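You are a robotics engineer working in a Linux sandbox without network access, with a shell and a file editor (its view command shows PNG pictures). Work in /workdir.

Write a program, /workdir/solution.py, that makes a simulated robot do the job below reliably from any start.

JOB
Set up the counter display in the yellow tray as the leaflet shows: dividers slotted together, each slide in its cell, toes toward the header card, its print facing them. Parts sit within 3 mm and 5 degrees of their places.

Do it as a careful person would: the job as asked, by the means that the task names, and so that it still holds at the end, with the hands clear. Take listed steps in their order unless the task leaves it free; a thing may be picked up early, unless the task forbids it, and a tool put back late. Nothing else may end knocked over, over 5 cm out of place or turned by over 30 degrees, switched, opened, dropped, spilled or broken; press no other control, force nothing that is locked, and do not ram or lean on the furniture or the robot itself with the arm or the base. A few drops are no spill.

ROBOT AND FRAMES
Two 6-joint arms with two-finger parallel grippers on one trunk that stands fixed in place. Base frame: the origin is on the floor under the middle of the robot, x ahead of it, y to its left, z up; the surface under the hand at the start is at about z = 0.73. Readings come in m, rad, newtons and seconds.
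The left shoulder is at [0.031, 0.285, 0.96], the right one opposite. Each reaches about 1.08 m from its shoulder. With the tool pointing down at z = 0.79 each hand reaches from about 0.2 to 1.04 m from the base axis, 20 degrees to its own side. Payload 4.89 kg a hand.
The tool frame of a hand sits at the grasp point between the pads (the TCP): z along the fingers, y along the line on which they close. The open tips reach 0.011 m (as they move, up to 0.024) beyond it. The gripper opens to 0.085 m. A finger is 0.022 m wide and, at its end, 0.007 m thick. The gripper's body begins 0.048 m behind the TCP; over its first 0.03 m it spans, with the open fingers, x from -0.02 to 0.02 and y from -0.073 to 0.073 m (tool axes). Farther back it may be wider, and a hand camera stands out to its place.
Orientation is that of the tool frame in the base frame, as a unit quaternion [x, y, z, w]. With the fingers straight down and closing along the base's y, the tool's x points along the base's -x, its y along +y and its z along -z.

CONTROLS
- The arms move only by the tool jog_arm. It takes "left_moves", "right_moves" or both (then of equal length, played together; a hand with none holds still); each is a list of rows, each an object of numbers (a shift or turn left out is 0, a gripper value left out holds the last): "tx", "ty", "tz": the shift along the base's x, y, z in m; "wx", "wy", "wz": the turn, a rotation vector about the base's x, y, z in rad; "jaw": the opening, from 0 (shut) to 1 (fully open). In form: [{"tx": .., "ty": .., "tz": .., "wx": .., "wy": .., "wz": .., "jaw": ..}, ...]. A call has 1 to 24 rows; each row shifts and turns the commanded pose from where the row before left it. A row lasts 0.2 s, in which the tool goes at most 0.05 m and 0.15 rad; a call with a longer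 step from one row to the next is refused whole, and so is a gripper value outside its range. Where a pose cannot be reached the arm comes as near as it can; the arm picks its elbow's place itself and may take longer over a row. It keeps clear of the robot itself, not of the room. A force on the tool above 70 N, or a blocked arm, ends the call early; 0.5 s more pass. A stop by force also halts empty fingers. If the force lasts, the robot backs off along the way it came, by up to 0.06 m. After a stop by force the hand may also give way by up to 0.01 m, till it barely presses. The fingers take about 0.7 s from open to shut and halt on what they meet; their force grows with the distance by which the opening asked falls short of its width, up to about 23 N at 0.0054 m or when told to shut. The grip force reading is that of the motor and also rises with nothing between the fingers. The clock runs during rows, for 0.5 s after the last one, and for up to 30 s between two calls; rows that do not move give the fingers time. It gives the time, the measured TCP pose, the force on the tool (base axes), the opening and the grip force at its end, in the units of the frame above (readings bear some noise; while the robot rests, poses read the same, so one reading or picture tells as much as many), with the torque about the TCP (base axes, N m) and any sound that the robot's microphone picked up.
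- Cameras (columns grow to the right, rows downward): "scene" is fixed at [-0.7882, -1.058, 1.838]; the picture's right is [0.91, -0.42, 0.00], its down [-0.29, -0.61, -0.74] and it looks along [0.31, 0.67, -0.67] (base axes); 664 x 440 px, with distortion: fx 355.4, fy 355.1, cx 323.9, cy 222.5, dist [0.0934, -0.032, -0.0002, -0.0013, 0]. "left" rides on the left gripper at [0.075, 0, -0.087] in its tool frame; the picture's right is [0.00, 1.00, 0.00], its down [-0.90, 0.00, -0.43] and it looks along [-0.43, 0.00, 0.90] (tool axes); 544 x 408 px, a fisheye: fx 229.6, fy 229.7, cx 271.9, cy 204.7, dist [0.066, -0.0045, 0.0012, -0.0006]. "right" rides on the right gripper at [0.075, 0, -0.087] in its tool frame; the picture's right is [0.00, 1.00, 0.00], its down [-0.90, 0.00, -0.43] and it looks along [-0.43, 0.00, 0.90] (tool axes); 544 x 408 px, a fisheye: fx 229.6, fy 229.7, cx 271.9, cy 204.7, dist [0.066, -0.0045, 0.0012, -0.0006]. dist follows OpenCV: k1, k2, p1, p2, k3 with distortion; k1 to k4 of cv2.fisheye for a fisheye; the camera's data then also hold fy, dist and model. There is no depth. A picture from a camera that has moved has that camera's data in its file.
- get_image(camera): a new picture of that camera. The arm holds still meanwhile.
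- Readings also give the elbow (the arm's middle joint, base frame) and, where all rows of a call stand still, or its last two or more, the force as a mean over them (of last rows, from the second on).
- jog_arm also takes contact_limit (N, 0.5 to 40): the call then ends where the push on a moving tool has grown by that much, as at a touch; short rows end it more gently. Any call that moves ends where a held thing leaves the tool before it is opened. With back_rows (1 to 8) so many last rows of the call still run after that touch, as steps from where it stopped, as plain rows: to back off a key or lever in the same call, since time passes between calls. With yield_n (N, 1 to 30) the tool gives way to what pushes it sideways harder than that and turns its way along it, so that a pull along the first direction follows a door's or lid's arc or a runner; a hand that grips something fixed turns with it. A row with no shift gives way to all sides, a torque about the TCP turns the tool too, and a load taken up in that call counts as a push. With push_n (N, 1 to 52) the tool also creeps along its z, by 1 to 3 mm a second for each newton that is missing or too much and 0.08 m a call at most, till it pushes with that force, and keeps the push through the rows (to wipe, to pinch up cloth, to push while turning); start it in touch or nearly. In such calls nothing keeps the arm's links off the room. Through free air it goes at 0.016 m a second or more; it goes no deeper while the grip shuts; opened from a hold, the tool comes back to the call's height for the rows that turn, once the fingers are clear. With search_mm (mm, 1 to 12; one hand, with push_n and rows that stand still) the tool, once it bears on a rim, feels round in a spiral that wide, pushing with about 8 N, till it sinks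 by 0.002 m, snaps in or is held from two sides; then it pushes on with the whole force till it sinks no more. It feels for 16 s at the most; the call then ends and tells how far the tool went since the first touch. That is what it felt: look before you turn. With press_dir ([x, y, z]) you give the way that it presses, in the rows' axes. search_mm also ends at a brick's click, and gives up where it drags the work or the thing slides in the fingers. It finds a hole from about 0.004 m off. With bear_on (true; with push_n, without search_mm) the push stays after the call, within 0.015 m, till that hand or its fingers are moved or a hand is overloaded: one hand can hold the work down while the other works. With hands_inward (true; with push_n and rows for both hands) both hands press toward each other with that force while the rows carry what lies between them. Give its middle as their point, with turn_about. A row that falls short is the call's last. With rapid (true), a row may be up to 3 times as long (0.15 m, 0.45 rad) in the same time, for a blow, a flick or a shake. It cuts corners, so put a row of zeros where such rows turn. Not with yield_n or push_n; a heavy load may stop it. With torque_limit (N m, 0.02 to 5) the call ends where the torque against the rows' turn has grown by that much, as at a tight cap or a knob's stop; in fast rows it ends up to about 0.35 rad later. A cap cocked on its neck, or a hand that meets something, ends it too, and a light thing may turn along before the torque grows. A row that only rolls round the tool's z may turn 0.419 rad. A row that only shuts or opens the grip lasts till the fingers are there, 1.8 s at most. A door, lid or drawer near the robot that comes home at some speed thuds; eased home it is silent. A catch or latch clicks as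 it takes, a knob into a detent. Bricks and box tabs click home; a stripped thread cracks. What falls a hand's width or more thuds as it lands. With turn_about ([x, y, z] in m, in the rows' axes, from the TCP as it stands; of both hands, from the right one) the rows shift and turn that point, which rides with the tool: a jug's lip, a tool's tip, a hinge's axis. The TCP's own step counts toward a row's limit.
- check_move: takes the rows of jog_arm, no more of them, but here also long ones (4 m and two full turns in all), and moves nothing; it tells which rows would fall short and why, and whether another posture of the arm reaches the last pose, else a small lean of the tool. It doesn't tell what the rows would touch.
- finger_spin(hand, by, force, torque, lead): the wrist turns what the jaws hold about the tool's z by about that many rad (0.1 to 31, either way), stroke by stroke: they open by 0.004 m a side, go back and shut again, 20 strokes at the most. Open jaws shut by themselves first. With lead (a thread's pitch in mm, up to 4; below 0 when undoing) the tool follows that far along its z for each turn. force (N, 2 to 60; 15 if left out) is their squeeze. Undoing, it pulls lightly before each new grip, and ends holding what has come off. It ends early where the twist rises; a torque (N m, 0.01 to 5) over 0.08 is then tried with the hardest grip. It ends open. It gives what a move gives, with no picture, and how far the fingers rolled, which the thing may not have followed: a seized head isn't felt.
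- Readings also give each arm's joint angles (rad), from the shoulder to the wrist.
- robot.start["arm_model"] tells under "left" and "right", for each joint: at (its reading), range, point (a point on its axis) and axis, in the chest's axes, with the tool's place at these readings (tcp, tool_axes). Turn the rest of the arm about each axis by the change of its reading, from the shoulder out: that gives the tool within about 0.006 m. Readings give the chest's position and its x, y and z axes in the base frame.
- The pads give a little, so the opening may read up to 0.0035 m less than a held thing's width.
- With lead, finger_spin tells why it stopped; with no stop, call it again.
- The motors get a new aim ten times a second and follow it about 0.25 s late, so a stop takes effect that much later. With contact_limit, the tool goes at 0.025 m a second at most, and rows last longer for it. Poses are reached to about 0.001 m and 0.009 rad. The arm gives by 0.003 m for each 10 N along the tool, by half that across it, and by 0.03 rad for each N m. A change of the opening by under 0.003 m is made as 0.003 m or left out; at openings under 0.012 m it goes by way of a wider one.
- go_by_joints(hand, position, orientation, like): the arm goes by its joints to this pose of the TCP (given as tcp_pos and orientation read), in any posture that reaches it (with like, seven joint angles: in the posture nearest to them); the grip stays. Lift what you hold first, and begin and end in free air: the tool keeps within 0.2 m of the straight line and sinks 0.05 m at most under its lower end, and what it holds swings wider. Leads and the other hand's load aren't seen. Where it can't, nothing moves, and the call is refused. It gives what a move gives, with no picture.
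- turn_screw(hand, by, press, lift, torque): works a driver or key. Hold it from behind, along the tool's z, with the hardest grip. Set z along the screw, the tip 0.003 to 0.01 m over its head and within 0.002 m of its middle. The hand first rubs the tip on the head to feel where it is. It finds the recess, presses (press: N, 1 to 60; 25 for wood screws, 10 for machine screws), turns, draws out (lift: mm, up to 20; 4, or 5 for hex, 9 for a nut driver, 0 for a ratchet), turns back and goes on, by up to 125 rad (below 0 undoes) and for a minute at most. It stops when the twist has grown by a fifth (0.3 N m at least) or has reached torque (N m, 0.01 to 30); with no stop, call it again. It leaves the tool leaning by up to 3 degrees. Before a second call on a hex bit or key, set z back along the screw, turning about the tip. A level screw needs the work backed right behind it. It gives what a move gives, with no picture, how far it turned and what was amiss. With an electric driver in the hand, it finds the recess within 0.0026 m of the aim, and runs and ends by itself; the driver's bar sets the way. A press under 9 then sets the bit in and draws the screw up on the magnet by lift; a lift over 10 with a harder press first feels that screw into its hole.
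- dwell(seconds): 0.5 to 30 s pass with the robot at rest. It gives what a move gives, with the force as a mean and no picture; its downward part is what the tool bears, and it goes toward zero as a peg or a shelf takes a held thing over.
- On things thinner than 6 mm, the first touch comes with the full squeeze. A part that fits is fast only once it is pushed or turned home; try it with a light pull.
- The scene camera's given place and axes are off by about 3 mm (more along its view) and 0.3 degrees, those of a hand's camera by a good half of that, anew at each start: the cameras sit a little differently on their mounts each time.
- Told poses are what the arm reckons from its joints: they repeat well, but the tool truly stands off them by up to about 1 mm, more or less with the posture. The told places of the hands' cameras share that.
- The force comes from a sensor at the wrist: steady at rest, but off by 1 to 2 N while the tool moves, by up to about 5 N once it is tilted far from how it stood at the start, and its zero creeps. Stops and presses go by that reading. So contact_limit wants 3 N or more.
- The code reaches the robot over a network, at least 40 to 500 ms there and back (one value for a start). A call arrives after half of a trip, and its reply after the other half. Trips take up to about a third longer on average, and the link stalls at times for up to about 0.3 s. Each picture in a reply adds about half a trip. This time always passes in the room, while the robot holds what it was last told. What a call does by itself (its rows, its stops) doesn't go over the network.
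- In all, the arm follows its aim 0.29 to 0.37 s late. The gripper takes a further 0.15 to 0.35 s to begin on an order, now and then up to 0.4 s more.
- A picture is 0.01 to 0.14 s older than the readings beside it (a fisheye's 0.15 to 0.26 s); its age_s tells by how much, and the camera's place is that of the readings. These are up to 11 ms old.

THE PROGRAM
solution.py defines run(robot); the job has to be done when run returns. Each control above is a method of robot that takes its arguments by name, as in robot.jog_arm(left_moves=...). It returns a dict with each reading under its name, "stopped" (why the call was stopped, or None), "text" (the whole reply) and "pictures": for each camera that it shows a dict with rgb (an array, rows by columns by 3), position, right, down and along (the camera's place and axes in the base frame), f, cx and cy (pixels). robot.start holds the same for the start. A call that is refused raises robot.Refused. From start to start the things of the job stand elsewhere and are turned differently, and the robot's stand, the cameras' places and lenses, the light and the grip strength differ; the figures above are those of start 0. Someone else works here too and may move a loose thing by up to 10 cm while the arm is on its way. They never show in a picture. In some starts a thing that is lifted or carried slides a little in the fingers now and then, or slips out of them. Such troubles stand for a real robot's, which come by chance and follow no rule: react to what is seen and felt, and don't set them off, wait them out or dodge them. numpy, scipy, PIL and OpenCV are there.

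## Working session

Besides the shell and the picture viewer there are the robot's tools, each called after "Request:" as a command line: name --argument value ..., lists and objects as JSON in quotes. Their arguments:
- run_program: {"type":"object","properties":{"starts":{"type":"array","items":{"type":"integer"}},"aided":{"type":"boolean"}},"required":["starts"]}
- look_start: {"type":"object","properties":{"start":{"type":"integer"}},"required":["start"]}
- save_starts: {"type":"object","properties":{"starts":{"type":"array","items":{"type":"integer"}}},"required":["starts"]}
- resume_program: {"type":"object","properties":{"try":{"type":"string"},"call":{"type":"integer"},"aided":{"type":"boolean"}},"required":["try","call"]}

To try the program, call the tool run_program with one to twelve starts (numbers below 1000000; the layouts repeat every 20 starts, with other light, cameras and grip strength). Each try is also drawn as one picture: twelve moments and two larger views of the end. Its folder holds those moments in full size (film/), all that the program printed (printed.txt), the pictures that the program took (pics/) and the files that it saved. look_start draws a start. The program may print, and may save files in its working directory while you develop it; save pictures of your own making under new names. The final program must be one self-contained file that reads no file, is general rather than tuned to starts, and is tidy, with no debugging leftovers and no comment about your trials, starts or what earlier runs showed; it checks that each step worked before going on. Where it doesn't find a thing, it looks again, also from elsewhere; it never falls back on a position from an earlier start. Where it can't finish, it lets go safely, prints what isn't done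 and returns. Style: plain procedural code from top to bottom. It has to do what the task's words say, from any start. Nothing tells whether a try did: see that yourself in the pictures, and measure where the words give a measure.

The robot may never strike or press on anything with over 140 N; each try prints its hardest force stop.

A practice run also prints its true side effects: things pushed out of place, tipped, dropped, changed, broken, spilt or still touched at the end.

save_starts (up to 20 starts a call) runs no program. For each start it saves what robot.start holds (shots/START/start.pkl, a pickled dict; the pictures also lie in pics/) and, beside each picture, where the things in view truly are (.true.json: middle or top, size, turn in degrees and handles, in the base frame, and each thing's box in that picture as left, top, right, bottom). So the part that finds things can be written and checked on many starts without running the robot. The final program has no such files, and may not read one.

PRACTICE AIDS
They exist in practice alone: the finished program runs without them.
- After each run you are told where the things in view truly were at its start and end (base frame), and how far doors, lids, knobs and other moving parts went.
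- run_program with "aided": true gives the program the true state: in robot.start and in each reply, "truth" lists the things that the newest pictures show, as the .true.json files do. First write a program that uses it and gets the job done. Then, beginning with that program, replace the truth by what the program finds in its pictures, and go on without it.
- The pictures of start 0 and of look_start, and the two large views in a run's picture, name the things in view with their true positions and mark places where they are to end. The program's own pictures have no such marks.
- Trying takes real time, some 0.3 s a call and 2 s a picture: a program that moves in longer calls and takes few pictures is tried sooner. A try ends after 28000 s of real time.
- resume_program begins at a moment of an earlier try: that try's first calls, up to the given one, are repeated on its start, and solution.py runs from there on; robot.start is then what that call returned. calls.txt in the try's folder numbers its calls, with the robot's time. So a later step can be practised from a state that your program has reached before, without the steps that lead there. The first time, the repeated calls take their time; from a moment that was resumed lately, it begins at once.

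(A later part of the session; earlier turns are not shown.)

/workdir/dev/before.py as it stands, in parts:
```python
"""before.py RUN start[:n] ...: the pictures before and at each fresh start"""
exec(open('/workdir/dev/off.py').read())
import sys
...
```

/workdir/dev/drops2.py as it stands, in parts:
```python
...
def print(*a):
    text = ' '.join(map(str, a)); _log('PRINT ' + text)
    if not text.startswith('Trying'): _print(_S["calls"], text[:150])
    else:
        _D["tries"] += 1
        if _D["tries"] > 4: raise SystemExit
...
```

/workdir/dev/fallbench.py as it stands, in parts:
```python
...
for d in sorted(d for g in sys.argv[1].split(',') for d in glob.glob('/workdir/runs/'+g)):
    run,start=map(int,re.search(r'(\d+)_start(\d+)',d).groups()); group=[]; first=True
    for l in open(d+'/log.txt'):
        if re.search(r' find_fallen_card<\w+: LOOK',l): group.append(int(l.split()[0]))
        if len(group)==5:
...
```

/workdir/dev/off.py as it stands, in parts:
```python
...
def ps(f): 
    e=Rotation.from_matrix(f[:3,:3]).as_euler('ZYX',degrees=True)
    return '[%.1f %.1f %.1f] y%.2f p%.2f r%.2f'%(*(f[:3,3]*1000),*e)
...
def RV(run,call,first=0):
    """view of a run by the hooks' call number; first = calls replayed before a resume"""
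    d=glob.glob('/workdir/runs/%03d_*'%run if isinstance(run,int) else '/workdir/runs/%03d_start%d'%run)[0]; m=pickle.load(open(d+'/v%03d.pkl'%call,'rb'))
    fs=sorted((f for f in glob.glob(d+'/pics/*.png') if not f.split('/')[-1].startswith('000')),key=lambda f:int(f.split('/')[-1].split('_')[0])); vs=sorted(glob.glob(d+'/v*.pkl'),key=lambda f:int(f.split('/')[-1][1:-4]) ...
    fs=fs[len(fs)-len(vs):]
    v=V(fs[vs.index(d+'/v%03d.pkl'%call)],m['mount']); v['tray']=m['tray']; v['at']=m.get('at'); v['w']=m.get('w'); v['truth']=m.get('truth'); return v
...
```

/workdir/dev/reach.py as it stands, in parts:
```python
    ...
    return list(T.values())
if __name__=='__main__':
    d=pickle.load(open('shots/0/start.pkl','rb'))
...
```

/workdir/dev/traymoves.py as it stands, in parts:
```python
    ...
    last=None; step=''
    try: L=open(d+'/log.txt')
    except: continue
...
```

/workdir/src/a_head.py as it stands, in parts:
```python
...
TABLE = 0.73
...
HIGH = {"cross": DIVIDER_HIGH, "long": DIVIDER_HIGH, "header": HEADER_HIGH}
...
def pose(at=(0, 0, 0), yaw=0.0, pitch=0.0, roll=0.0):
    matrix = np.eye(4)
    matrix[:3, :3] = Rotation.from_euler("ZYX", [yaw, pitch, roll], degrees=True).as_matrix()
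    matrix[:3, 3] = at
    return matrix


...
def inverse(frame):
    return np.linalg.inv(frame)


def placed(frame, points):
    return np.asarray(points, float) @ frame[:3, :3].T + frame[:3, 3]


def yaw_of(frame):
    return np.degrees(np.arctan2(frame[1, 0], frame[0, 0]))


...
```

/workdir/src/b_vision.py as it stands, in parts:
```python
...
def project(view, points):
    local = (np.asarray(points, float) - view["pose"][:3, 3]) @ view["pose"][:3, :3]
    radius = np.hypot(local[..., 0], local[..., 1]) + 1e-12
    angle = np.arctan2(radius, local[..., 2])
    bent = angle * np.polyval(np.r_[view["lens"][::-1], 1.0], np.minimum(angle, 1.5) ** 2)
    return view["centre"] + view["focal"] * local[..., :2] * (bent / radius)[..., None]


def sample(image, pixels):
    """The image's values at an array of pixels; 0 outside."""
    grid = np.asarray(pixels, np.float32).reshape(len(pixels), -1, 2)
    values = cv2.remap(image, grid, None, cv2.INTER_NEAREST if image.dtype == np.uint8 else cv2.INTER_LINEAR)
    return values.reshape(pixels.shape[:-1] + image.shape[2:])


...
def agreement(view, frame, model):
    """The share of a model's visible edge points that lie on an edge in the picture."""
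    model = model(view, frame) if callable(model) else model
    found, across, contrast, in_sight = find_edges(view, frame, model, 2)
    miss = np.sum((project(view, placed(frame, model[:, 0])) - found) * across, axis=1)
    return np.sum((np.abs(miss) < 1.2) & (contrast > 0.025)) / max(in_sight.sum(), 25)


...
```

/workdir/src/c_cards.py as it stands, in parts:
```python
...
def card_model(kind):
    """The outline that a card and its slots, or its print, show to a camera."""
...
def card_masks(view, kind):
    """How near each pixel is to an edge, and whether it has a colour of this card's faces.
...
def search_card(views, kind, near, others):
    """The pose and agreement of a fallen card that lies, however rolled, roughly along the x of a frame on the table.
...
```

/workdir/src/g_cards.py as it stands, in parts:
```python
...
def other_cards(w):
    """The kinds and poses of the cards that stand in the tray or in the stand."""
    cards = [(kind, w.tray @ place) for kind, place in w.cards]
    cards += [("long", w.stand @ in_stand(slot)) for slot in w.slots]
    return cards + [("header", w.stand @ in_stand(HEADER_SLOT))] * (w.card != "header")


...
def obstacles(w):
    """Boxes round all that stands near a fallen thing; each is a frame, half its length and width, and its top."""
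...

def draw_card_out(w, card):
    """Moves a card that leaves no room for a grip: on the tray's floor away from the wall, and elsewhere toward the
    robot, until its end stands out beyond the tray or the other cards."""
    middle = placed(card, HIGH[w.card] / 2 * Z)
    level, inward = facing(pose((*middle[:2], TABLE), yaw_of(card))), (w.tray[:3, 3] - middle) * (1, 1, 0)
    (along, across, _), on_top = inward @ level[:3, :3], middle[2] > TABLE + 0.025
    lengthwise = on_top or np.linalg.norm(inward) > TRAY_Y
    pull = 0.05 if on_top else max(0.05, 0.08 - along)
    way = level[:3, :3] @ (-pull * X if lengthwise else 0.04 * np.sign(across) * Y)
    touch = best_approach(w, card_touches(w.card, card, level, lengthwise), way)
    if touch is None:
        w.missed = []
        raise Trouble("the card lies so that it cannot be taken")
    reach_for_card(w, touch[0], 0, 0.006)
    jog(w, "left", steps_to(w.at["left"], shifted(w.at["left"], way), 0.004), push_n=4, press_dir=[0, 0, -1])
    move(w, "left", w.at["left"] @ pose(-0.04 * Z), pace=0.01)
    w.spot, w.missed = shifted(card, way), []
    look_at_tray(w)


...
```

View /tmp/a.png

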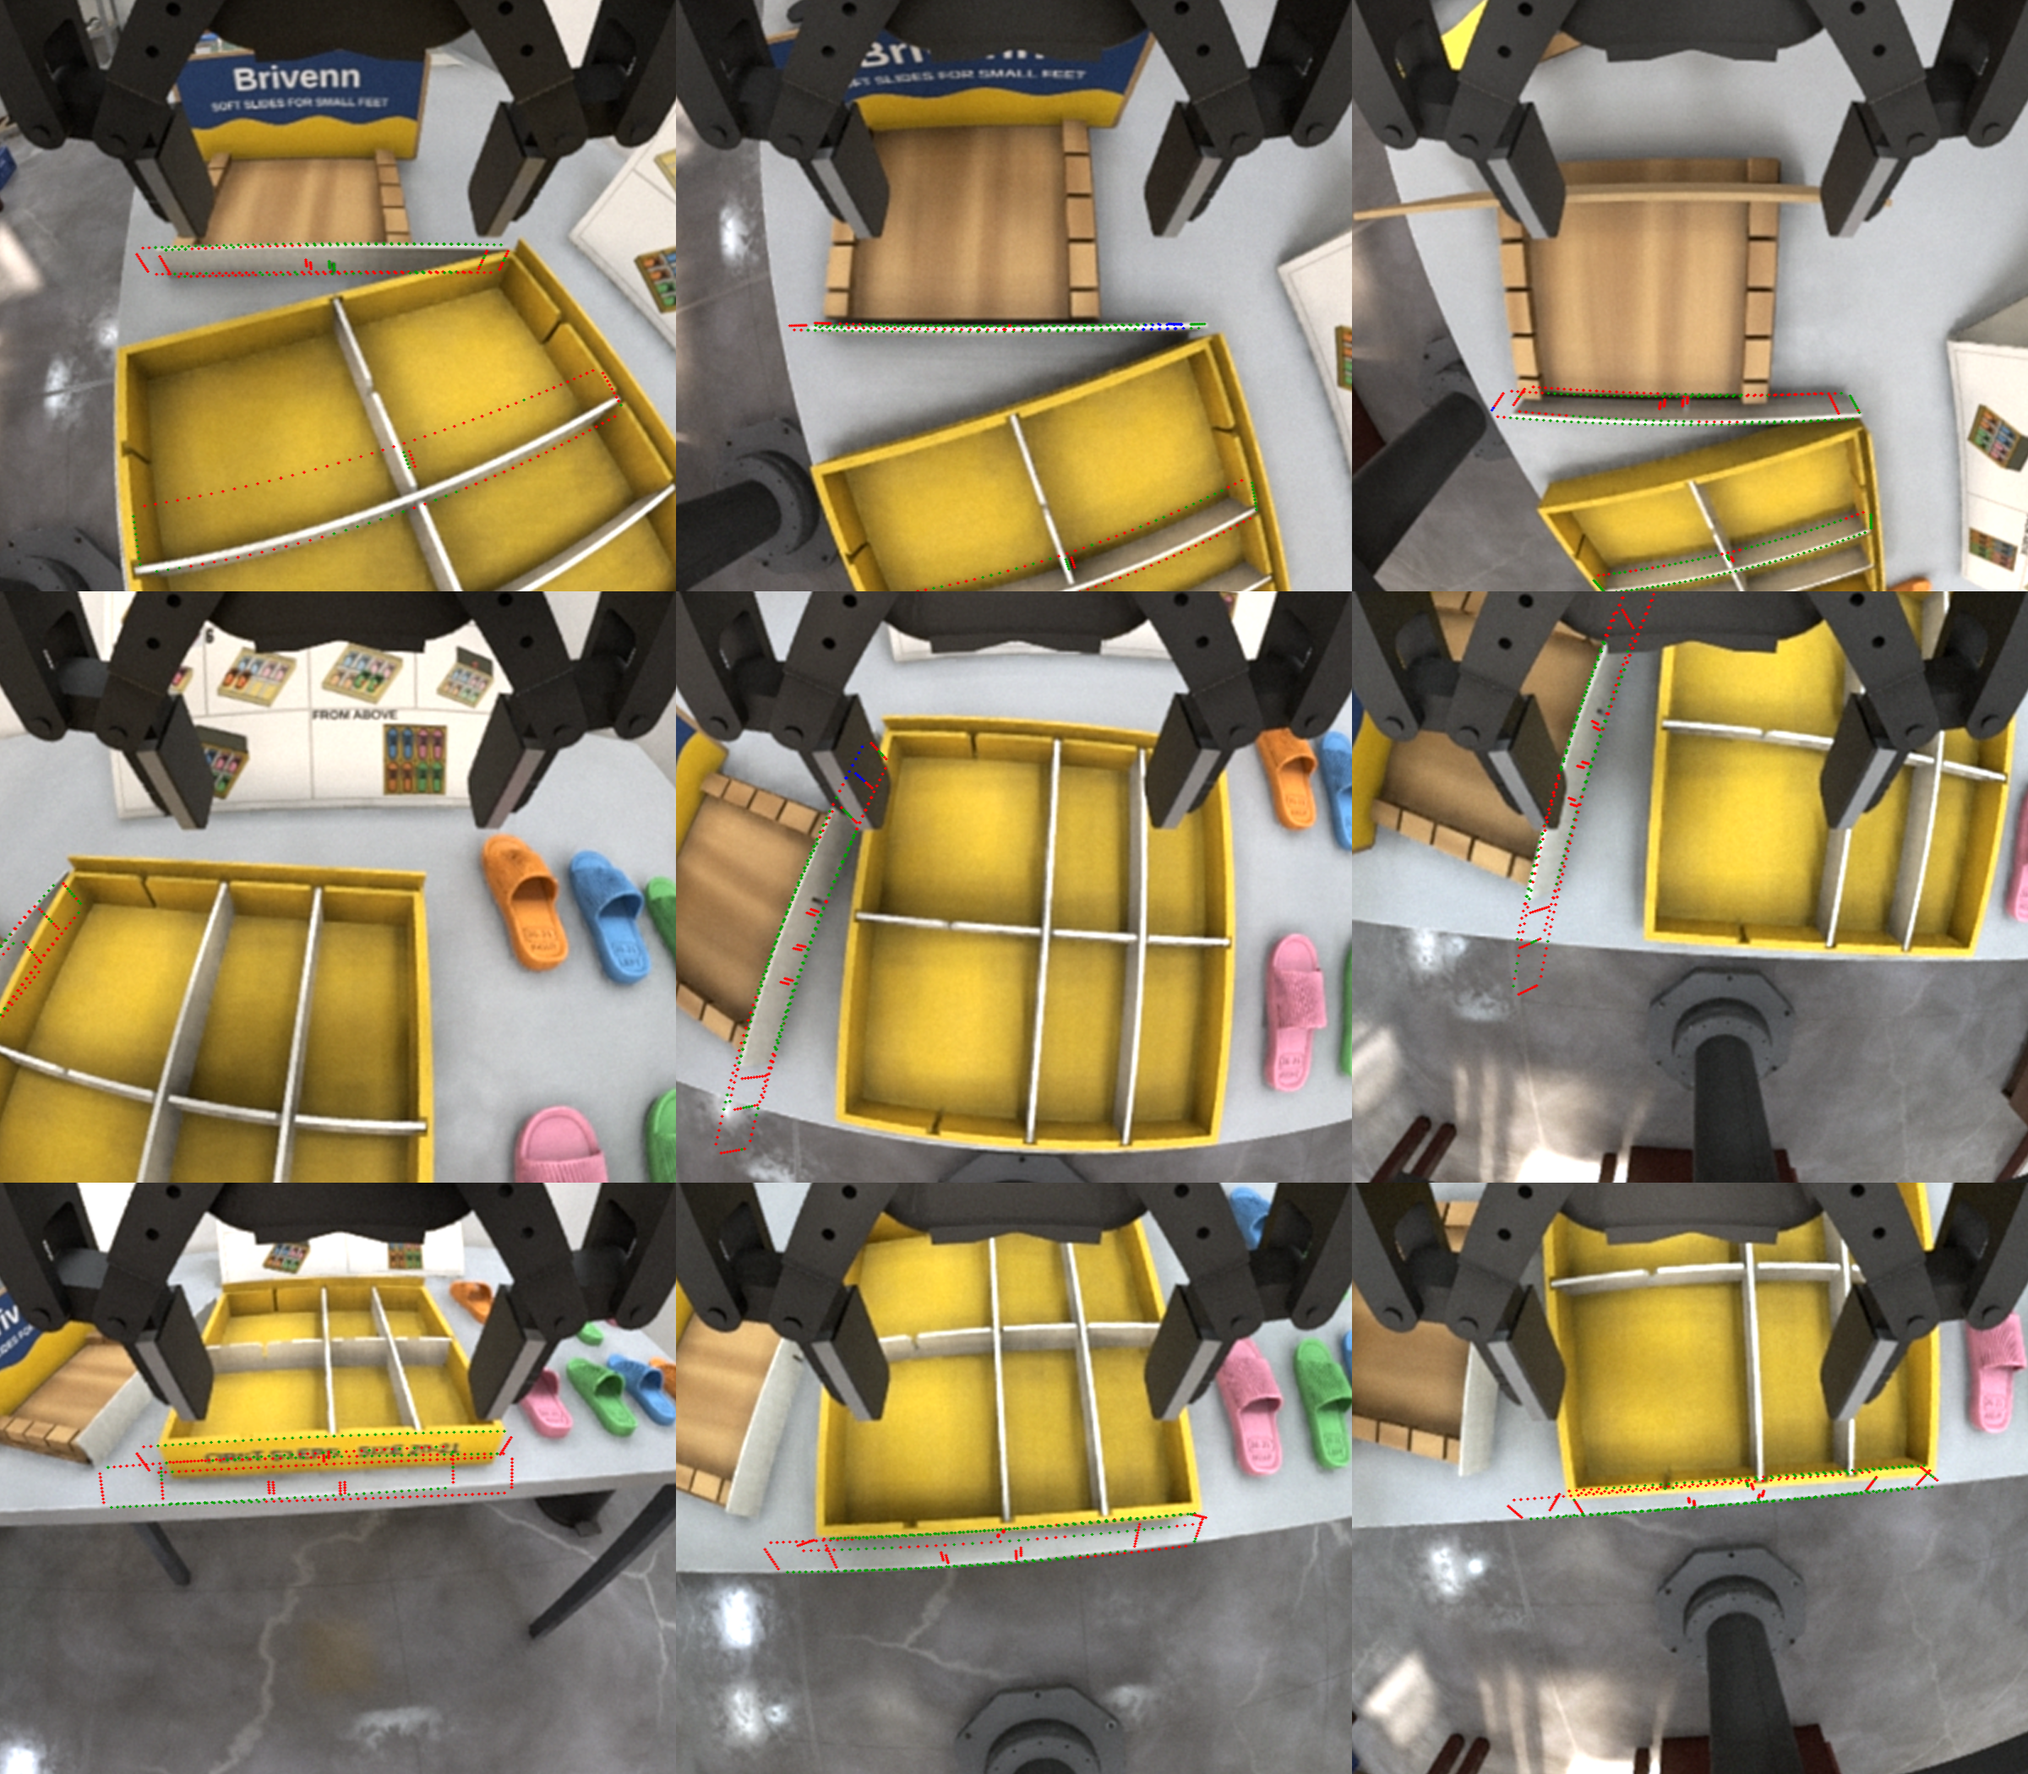

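```bash
cd /workdir; for d in runs/*/; do if [ -f $d/log.txt ] && grep -q "find_fallen_card<.*LOOK" $d/log.txt; then echo -n "$d:$(grep -c 'find_fallen_card<.*LOOK' $d/log.txt) "; fi; done; echo
cat > dev/fallcands.py <<'EOF'
# dumps all candidates of the fallen-card search with their features
exec(open('/workdir/dev/off.py').read())
import time,re
from multiprocessing import Pool
cases=[]
for d in sorted(glob.glob('/workdir/runs/*')):
    if not os.path.exists(d+'/log.txt'): continue
    run,start=map(int,re.search(r'(\d+)_start(\d+)',d).groups()); group=[]; first=True; n=0
    for l in open(d+'/log.txt'):
        if re.search(r' find_fallen_card<\w+: LOOK',l): group.append(int(l.split()[0]))
        if len(group)==5:
            if first and n<3: cases.append(((run,start),tuple(group))); n+=1
            first=False; group=[]
        if 'PRINT' in l or 'draw_card_out' in l: first=True
def all_fits(vs,kind,near,others):
    global best_of
    keep=best_of; best_of=lambda f:list(f)
    try: return [(f,card,sh) for f in range(3) for card,sh in search_card(vs[f:f+3],kind,near,others)]
    finally: best_of=keep
def load(c):
    run,calls=c
    m=pickle.load(open(glob.glob('/workdir/runs/%03d_start%d'%run)[0]+'/v%03d.pkl'%calls[0],'rb'))['w']
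    return [RV(run,k) for k in calls],SimpleNamespace(**m)
def one(c):
    try:
        vs,w=load(c)
        name={'header':'header','long':'one-slo','cross':'three'}[w.card]
        T=[x['centre'] for v in vs for x in (v['truth'] or []) if x['name'].startswith(name)]
        if not T or w.card=='header': return None
        near=pose((*w.spot[:2,3],TABLE),yaw_of(w.spot))
        return c,w,T,all_fits(vs,w.card,near,other_cards(w))
    except Exception as e:
        print('skip',c,repr(e)[:80]); return None
if __name__=='__main__':
    print(len(cases),'cases',flush=True)
    with Pool(2) as p: R=[r for r in p.map(one,cases[::-1][:110],1) if r]
    pickle.dump(R,open('/tmp/cands.pkl','wb')); print(len(R))
EOF
time timeout 500 python3 dev/fallcands.py
```

```text
runs/017_start108/:18 runs/018_start105/:42 runs/019_start105/:15 runs/023_start312/:3 runs/027_start305/:20 runs/027_start309/:25 runs/027_start310/:25 runs/027_start312/:25 runs/027_start313/:30 runs/027_start314/:5 runs/027_start318/:30 runs/028_start418/:5 runs/028_start419/:30 runs/032_start401/:10 runs/032_start407/:5 runs/032_start412/:25 runs/032_start414/:100 runs/032_start419/:5 runs/033_start414/:10 runs/037_start500/:35 runs/037_start501/:80 runs/037_start502/:35 runs/037_start503/:20 runs/037_start505/:50 runs/037_start506/:30 runs/037_start508/:30 runs/037_start509/:40 runs/037_start511/:25 runs/037_start514/:35 runs/037_start516/:20 runs/037_start517/:30 runs/038_start500/:35 runs/038_start501/:145 runs/038_start503/:35 runs/038_start506/:35 runs/038_start508/:25 runs/038_start509/:150 runs/038_start511/:150 runs/038_start514/:180 runs/038_start516/:150 runs/038_start517/:40 runs/039_start501/:35 runs/039_start503/:35 runs/039_start508/:35 runs/039_start509/:45 runs/039_start511/:35 runs/039_start514/:45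 runs/039_start516/:35 runs/039_start517/:35 runs/041_start605/:5 runs/042_start616/:5 runs/042_start628/:5 
137 cases
104
real	4m58.144s
user	9m38.720s
sys	0m5.046s
```

```bash
cd /workdir && cat > dev/fallfeat.py <<'EOF'
exec(open('/workdir/dev/fallcands.py').read().split("if __name__")[0])
R=pickle.load(open('/tmp/cands.pkl','rb'))
M,stand,groups,R7=pickle.load(open('/tmp/r717.pkl','rb'))
def hidden(view,pts,boxes):
    to=view['pose'][:3,3]-pts; to/=np.linalg.norm(to,axis=1,keepdims=True)
    ray=pts[:,None]+np.arange(0.008,0.16,0.003)[:,None]*to[:,None]
    h=np.zeros(len(pts),bool)
    for frame,size in boxes:
        q=placed(inverse(frame),ray); q[...,:2]=np.abs(q[...,:2]); h|=(q<size).all(-1).any(-1)
    return h
def feats(vs,w,T,cands):
    masks=[card_masks(v,w.card)[...,1] for v in vs]; boxes=obstacles(w)[2:]; out=[]
    grid=np.array([(x,0,z*HIGH[w.card]) for x in np.linspace(-0.12,0.12,12) for z in (0.3,0.5,0.7)])
    for f,card,sh in cands:
        mid=placed(card,HIGH[w.card]/2*Z); d=min((np.array(t)-mid for t in T),key=np.linalg.norm)@card[:3,:3]
        pts=placed(card,grid); row=[]
        for v,m in zip(vs,masks):
            px=project(v,pts); ins=sample(v['clear'],px)>0.5; face=sample(m,px); hid=hidden(v,pts,boxes)
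            wide=np.linalg.norm(np.subtract(*project(v,placed(card,[(0,0,0),(0,0,HIGH[w.card])]))))
            row.append((agreement(v,card,card_model(w.card)),np.mean(ins*(1-face)),np.mean(ins*(1-face)*~hid),np.mean(ins*face),wide))
        out.append(dict(f=f,card=card,sh=sh,along=abs(d[0]),across=np.hypot(*d[1:]),v=np.array(row),z=mid[2]-TABLE))
    return out
def do(r):
    c,w,T,cands=r; vs,_=load(c); return (c[0],c[1][0],w.card),feats(vs,w,T,cands)
def do7(r):
    k,tray,near,fits,card,sh,w=r; vs=[PV(48,717,n,M) for n in groups[k]]
    return ((48,717),k,'long'),feats(vs,w,[(0.772,0.199,0.7455)],all_fits(vs,'long',near,other_cards(w)))
if __name__=='__main__':
    with Pool(2) as p: F=p.map(do,R,1)+p.map(do7,R7,1)
    pickle.dump(F,open('/tmp/feats.pkl','wb'))
EOF
time python3 dev/fallfeat.py; cat > /tmp/rule.py <<'EOF'
import pickle,numpy as np
F=pickle.load(open('/tmp/feats.pkl','rb'))
good=lambda c:c['across']<0.008 and c['along']<0.025
def ev(name,score,show=False,th=0.6):
    n={'ok':0,'miss':0,'wrong':0,'none-ok':0}; L=[]
    for key,C in F:
        if not C: n['none-ok']+=1; continue
        b=max(C,key=score); s=score(b); anyg=any(map(good,C))
        r='ok' if good(b) and s>th else 'wrong' if s>th else 'miss' if anyg else 'none-ok'
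        n[r]+=1
        if r in('wrong','miss') or key[1]==168 and key[0][0]==48: L.append('   %s %s best %.2f(sh %.2f al %.0f ac %.0f z %.0f) bestgood %.2f'%(key,r,s,b['sh'],b['along']*1000,b['across']*1000,b['z']*1000,max([score(c) for c in C if good(c)],default=0)))
    print(name,n)
    if show: print('\n'.join(L))
tri=lambda c:c['v'][c['f']:c['f']+3]
ev('now',lambda c:c['sh'],True)
for k in (0.3,0.5,1):
    ev('plain all %.1f'%k,lambda c:c['sh']-k*c['v'][:,1].mean())
    ev('plain tri %.1f'%k,lambda c:c['sh']-k*tri(c)[:,1].mean())
    ev('occl all %.1f'%k,lambda c:c['sh']-k*c['v'][:,2].mean(),k==0.5)
    ev('plain all over0.3 %.1f'%k,lambda c:c['sh']-k*max(0,c['v'][:,1].mean()-0.3),k==1)
    ev('occl all over0.2 %.1f'%k,lambda c:c['sh']-k*max(0,c['v'][:,2].mean()-0.2),k==1)
G=np.array([[c['v'][:,1].mean(),c['v'][:,2].mean()] for _,C in F for c in [max(C,key=lambda c:c['sh'])] if good(c)])
print(np.percentile(G,[50,75,90,97,100],axis=0))
EOF
python3 /tmp/rule.py
```

```text
now {'ok': 102, 'miss': 1, 'wrong': 11, 'none-ok': 4}
   ((39, 509), 81, 'cross') miss best 0.59(sh 0.59 al 27 ac 139 z 10) bestgood 0.42
   ((39, 509), 61, 'cross') wrong best 0.80(sh 0.80 al 3 ac 13 z 34) bestgood 0.69
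   ((39, 509), 43, 'cross') wrong best 0.65(sh 0.65 al 4 ac 14 z 37) bestgood 0.52
   ((48, 717), 168, 'long') wrong best 0.76(sh 0.76 al 5 ac 184 z 35) bestgood 0.62
   ((48, 717), 192, 'long') wrong best 0.86(sh 0.86 al 41 ac 186 z 45) bestgood 0.00
   ((48, 717), 241, 'long') wrong best 0.62(sh 0.62 al 49 ac 17 z 3) bestgood 0.00
   ((48, 717), 300, 'long') wrong best 0.68(sh 0.68 al 123 ac 170 z 19) bestgood 0.00
   ((48, 717), 322, 'long') wrong best 0.73(sh 0.73 al 175 ac 165 z 29) bestgood 0.00
   ((48, 717), 343, 'long') wrong best 0.69(sh 0.69 al 188 ac 171 z 8) bestgood 0.00
   ((48, 717), 364, 'long') wrong best 0.67(sh 0.67 al 194 ac 164 z 16) bestgood 0.00
   ((48, 717), 385, 'long') wrong best 0.69(sh 0.69 al 196 ac 162 z 15) bestgood 0.00
   ((48, 717), 408, 'long') wrong best 0.66(sh 0.66 al 179 ac 25 z 35) bestgood 0.00
plain all 0.3 {'ok': 101, 'miss': 1, 'wrong': 10, 'none-ok': 6}
plain tri 0.3 {'ok': 101, 'miss': 1, 'wrong': 11, 'none-ok': 5}
occl all 0.3 {'ok': 101, 'miss': 1, 'wrong': 11, 'none-ok': 5}
plain all over0.3 0.3 {'ok': 102, 'miss': 1, 'wrong': 11, 'none-ok': 4}
occl all over0.2 0.3 {'ok': 102, 'miss': 1, 'wrong': 11, 'none-ok': 4}
plain all 0.5 {'ok': 101, 'miss': 2, 'wrong': 7, 'none-ok': 8}
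plain tri 0.5 {'ok': 101, 'miss': 1, 'wrong': 10, 'none-ok': 6}
occl all 0.5 {'ok': 102, 'miss': 1, 'wrong': 9, 'none-ok': 6}
   ((39, 509), 81, 'cross') miss best 0.59(sh 0.59 al 27 ac 139 z 10) bestgood 0.41
   ((39, 509), 61, 'cross') wrong best 0.80(sh 0.80 al 3 ac 13 z 34) bestgood 0.69
   ((39, 509), 43, 'cross') wrong best 0.64(sh 0.65 al 4 ac 14 z 37) bestgood 0.52
   ((48, 717), 168, 'long') ok best 0.61(sh 0.62 al 2 ac 3 z 16) bestgood 0.61
   ((48, 717), 192, 'long') wrong best 0.81(sh 0.86 al 41 ac 186 z 45) bestgood 0.00
   ((48, 717), 241, 'long') wrong best 0.62(sh 0.62 al 49 ac 17 z 3) bestgood 0.00
   ((48, 717), 278, 'long') wrong best 0.61(sh 0.62 al 38 ac 6 z 19) bestgood 0.61
   ((48, 717), 322, 'long') wrong best 0.62(sh 0.65 al 143 ac 173 z 4) bestgood 0.00
   ((48, 717), 343, 'long') wrong best 0.63(sh 0.69 al 188 ac 171 z 8) bestgood 0.00
   ((48, 717), 364, 'long') wrong best 0.64(sh 0.66 al 217 ac 181 z 16) bestgood 0.00
   ((48, 717), 385, 'long') wrong best 0.66(sh 0.66 al 185 ac 186 z 17) bestgood 0.00
plain all over0.3 0.5 {'ok': 102, 'miss': 1, 'wrong': 11, 'none-ok': 4}
occl all over0.2 0.5 {'ok': 102, 'miss': 1, 'wrong': 11, 'none-ok': 4}
plain all 1.0 {'ok': 96, 'miss': 6, 'wrong': 8, 'none-ok': 8}
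plain tri 1.0 {'ok': 101, 'miss': 1, 'wrong': 9, 'none-ok': 7}
occl all 1.0 {'ok': 102, 'miss': 1, 'wrong': 7, 'none-ok': 8}
plain all over0.3 1.0 {'ok': 102, 'miss': 1, 'wrong': 11, 'none-ok': 4}
   ((39, 509), 81, 'cross') miss best 0.59(sh 0.59 al 27 ac 139 z 10) bestgood 0.42
   ((39, 509), 61, 'cross') wrong best 0.80(sh 0.80 al 3 ac 13 z 34) bestgood 0.69
   ((39, 509), 43, 'cross') wrong best 0.65(sh 0.65 al 4 ac 14 z 37) bestgood 0.52
   ((48, 717), 168, 'long') wrong best 0.73(sh 0.76 al 5 ac 184 z 35) bestgood 0.62
   ((48, 717), 192, 'long') wrong best 0.86(sh 0.86 al 41 ac 186 z 45) bestgood 0.00
   ((48, 717), 241, 'long') wrong best 0.62(sh 0.62 al 49 ac 17 z 3) bestgood 0.00
   ((48, 717), 300, 'long') wrong best 0.63(sh 0.68 al 123 ac 170 z 19) bestgood 0.00
   ((48, 717), 322, 'long') wrong best 0.66(sh 0.69 al 195 ac 164 z 14) bestgood 0.00
   ((48, 717), 343, 'long') wrong best 0.69(sh 0.69 al 188 ac 171 z 8) bestgood 0.00
   ((48, 717), 364, 'long') wrong best 0.66(sh 0.66 al 217 ac 181 z 16) bestgood 0.00
   ((48, 717), 385, 'long') wrong best 0.66(sh 0.66 al 185 ac 186 z 17) bestgood 0.00
   ((48, 717), 408, 'long') wrong best 0.66(sh 0.66 al 179 ac 25 z 35) bestgood 0.00
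occl all over0.2 1.0 {'ok': 102, 'miss': 1, 'wrong': 11, 'none-ok': 4}
   ((39, 509), 81, 'cross') miss best 0.59(sh 0.59 al 27 ac 139 z 10) bestgood 0.42
   ((39, 509), 61, 'cross') wrong best 0.80(sh 0.80 al 3 ac 13 z 34) bestgood 0.69
   ((39, 509), 43, 'cross') wrong best 0.65(sh 0.65 al 4 ac 14 z 37) bestgood 0.52
   ((48, 717), 168, 'long') wrong best 0.63(sh 0.76 al 5 ac 184 z 35) bestgood 0.62
   ((48, 717), 192, 'long') wrong best 0.86(sh 0.86 al 41 ac 186 z 45) bestgood 0.00
   ((48, 717), 241, 'long') wrong best 0.62(sh 0.62 al 49 ac 17 z 3) bestgood 0.00
   ((48, 717), 300, 'long') wrong best 0.68(sh 0.68 al 123 ac 170 z 19) bestgood 0.00
   ((48, 717), 322, 'long') wrong best 0.67(sh 0.69 al 195 ac 164 z 14) bestgood 0.00
   ((48, 717), 343, 'long') wrong best 0.69(sh 0.69 al 188 ac 171 z 8) bestgood 0.00
   ((48, 717), 364, 'long') wrong best 0.66(sh 0.66 al 217 ac 181 z 16) bestgood 0.00
   ((48, 717), 385, 'long') wrong best 0.66(sh 0.66 al 185 ac 186 z 17) bestgood 0.00
   ((48, 717), 408, 'long') wrong best 0.64(sh 0.66 al 179 ac 25 z 35) bestgood 0.00
[[0.00091146 0.        ]
 [0.06124132 0.00555556]
 [0.17930718 0.02233995]
 [0.26630729 0.05428651]
 [0.3298611  0.06811523]]
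real	1m12.807s
user	2m21.135s
sys	0m2.564s
```

```bash
cd /workdir && cat > /tmp/rule2.py <<'EOF'
exec(open('/workdir/dev/off.py').read())
exec(open('/tmp/rule.py').read().split("tri=")[0])
R=pickle.load(open('/tmp/cands.pkl','rb')); M,stand,groups,R7=pickle.load(open('/tmp/r717.pkl','rb'))
W=[r[1] for r in R]+[r[6] for r in R7]
for w,r in zip(W[len(R):],R7): w.spot=R7[0][2]
def borrowed(w,card,tol):
    others=other_cards(w); kind=w.card
    rims = placed(card, [[(x, 0, z) for x in (-0.1, 0.1)] for z in (0, HIGH[kind])])
    _, y, z = np.moveaxis([placed(inverse(other), rims) for _, other in others], -1, 0)
    tops = np.array([HIGH[other] + 0.004 for other, _ in others])[:, None, None]
    return np.sum(np.any(np.all((np.abs(y) < np.where(z < 0.01, 0.016, tol)) & (z < tops), axis=2), axis=0))
D=[]
for (key,C),w in zip(F,W):
    for c in C:
        c['d']=np.linalg.norm((placed(c['card'],HIGH[w.card]/2*Z)-w.spot[:3,3])[:2]); c['b']={t:borrowed(w,c['card'],t/1000) for t in (6,8,10)}
        c['raw']=c['sh']+0.2*c['b'][6]**2
    b=max(C,key=lambda c:c['sh'])
    if good(b): D.append((b['d'],b['sh'],b['b'][6],b['b'][10]))
D=np.array(D); print('distance',np.percentile(D[:,0],[50,75,90,95,100]),'share',np.percentile(D[:,1],[0,5,10,25,50]),'borrowed',D[:,2:].sum(0))
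for t in (6,8,10):
    for k in (0,1,1.5,2):
        ev('tol %d k %.1f'%(t,k),lambda c:c['raw']-0.2*c['b'][t]**2-k*max(0,c['d']-0.08),(t,k)==(8,2))
for key,C in F[len(R):len(R)+1]:
    for c in sorted(C,key=lambda c:-c['sh'])[:8]: print(ps(c['card']@pose(0.017*Z)),'%.2f d %.0f'%(c['sh'],c['d']*1000),c['b'],good(c))
EOF
python3 /tmp/rule2.py
```

```text
distance [0.0295 0.0385 0.0479 0.0612 0.1221] share [0.6212 0.7735 0.8262 0.9126 0.9605] borrowed [0. 5.]
tol 6 k 0.0 {'ok': 102, 'miss': 1, 'wrong': 11, 'none-ok': 4}
tol 6 k 1.0 {'ok': 102, 'miss': 1, 'wrong': 5, 'none-ok': 10}
tol 6 k 1.5 {'ok': 102, 'miss': 1, 'wrong': 5, 'none-ok': 10}
tol 6 k 2.0 {'ok': 103, 'miss': 1, 'wrong': 4, 'none-ok': 10}
tol 8 k 0.0 {'ok': 103, 'miss': 1, 'wrong': 9, 'none-ok': 5}
tol 8 k 1.0 {'ok': 103, 'miss': 1, 'wrong': 4, 'none-ok': 10}
tol 8 k 1.5 {'ok': 103, 'miss': 1, 'wrong': 4, 'none-ok': 10}
tol 8 k 2.0 {'ok': 103, 'miss': 1, 'wrong': 4, 'none-ok': 10}
   ((39, 509), 81, 'cross') miss best 0.41(sh 0.47 al 17 ac 26 z 38) bestgood 0.36
   ((39, 509), 61, 'cross') wrong best 0.80(sh 0.80 al 3 ac 13 z 34) bestgood 0.69
   ((39, 509), 43, 'cross') wrong best 0.65(sh 0.65 al 4 ac 14 z 37) bestgood 0.44
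   ((48, 717), 168, 'long') ok best 0.62(sh 0.62 al 2 ac 3 z 16) bestgood 0.62
   ((48, 717), 192, 'long') wrong best 0.70(sh 0.86 al 41 ac 186 z 45) bestgood 0.00
   ((48, 717), 241, 'long') wrong best 0.62(sh 0.62 al 49 ac 17 z 3) bestgood 0.00
tol 10 k 0.0 {'ok': 101, 'miss': 4, 'wrong': 8, 'none-ok': 5}
tol 10 k 1.0 {'ok': 101, 'miss': 4, 'wrong': 3, 'none-ok': 10}
tol 10 k 1.5 {'ok': 101, 'miss': 4, 'wrong': 3, 'none-ok': 10}
tol 10 k 2.0 {'ok': 101, 'miss': 4, 'wrong': 3, 'none-ok': 10}
[764.9 16.5 765.3] y-0.86 p1.36 r95.82 0.76 d 154 {6: np.int64(0), 8: np.int64(1), 10: np.int64(1)} False
[774.6 201.1 745.5] y-18.11 p-1.45 r6.27 0.62 d 31 {6: np.int64(0), 8: np.int64(0), 10: np.int64(0)} True
[755.8 205.8 748.4] y-17.45 p-0.12 r7.69 0.61 d 40 {6: np.int64(0), 8: np.int64(0), 10: np.int64(0)} True
[739.5 211.0 745.6] y-17.27 p1.38 r4.09 0.58 d 53 {6: np.int64(0), 8: np.int64(0), 10: np.int64(0)} False
[756.6 205.8 746.3] y-17.29 p1.45 r7.79 0.58 d 39 {6: np.int64(0), 8: np.int64(0), 10: np.int64(0)} True
[761.0 152.3 785.0] y0.54 p-0.17 r-20.26 0.57 d 21 {6: np.int64(0), 8: np.int64(0), 10: np.int64(0)} False
[735.8 212.3 746.7] y-17.25 p1.61 r7.78 0.57 d 56 {6: np.int64(0), 8: np.int64(0), 10: np.int64(0)} False
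[762.2 -3.2 754.5] y0.39 p0.16 r148.92 0.54 d 174 {6: np.int64(1), 8: np.int64(1), 10: np.int64(1)} False
```

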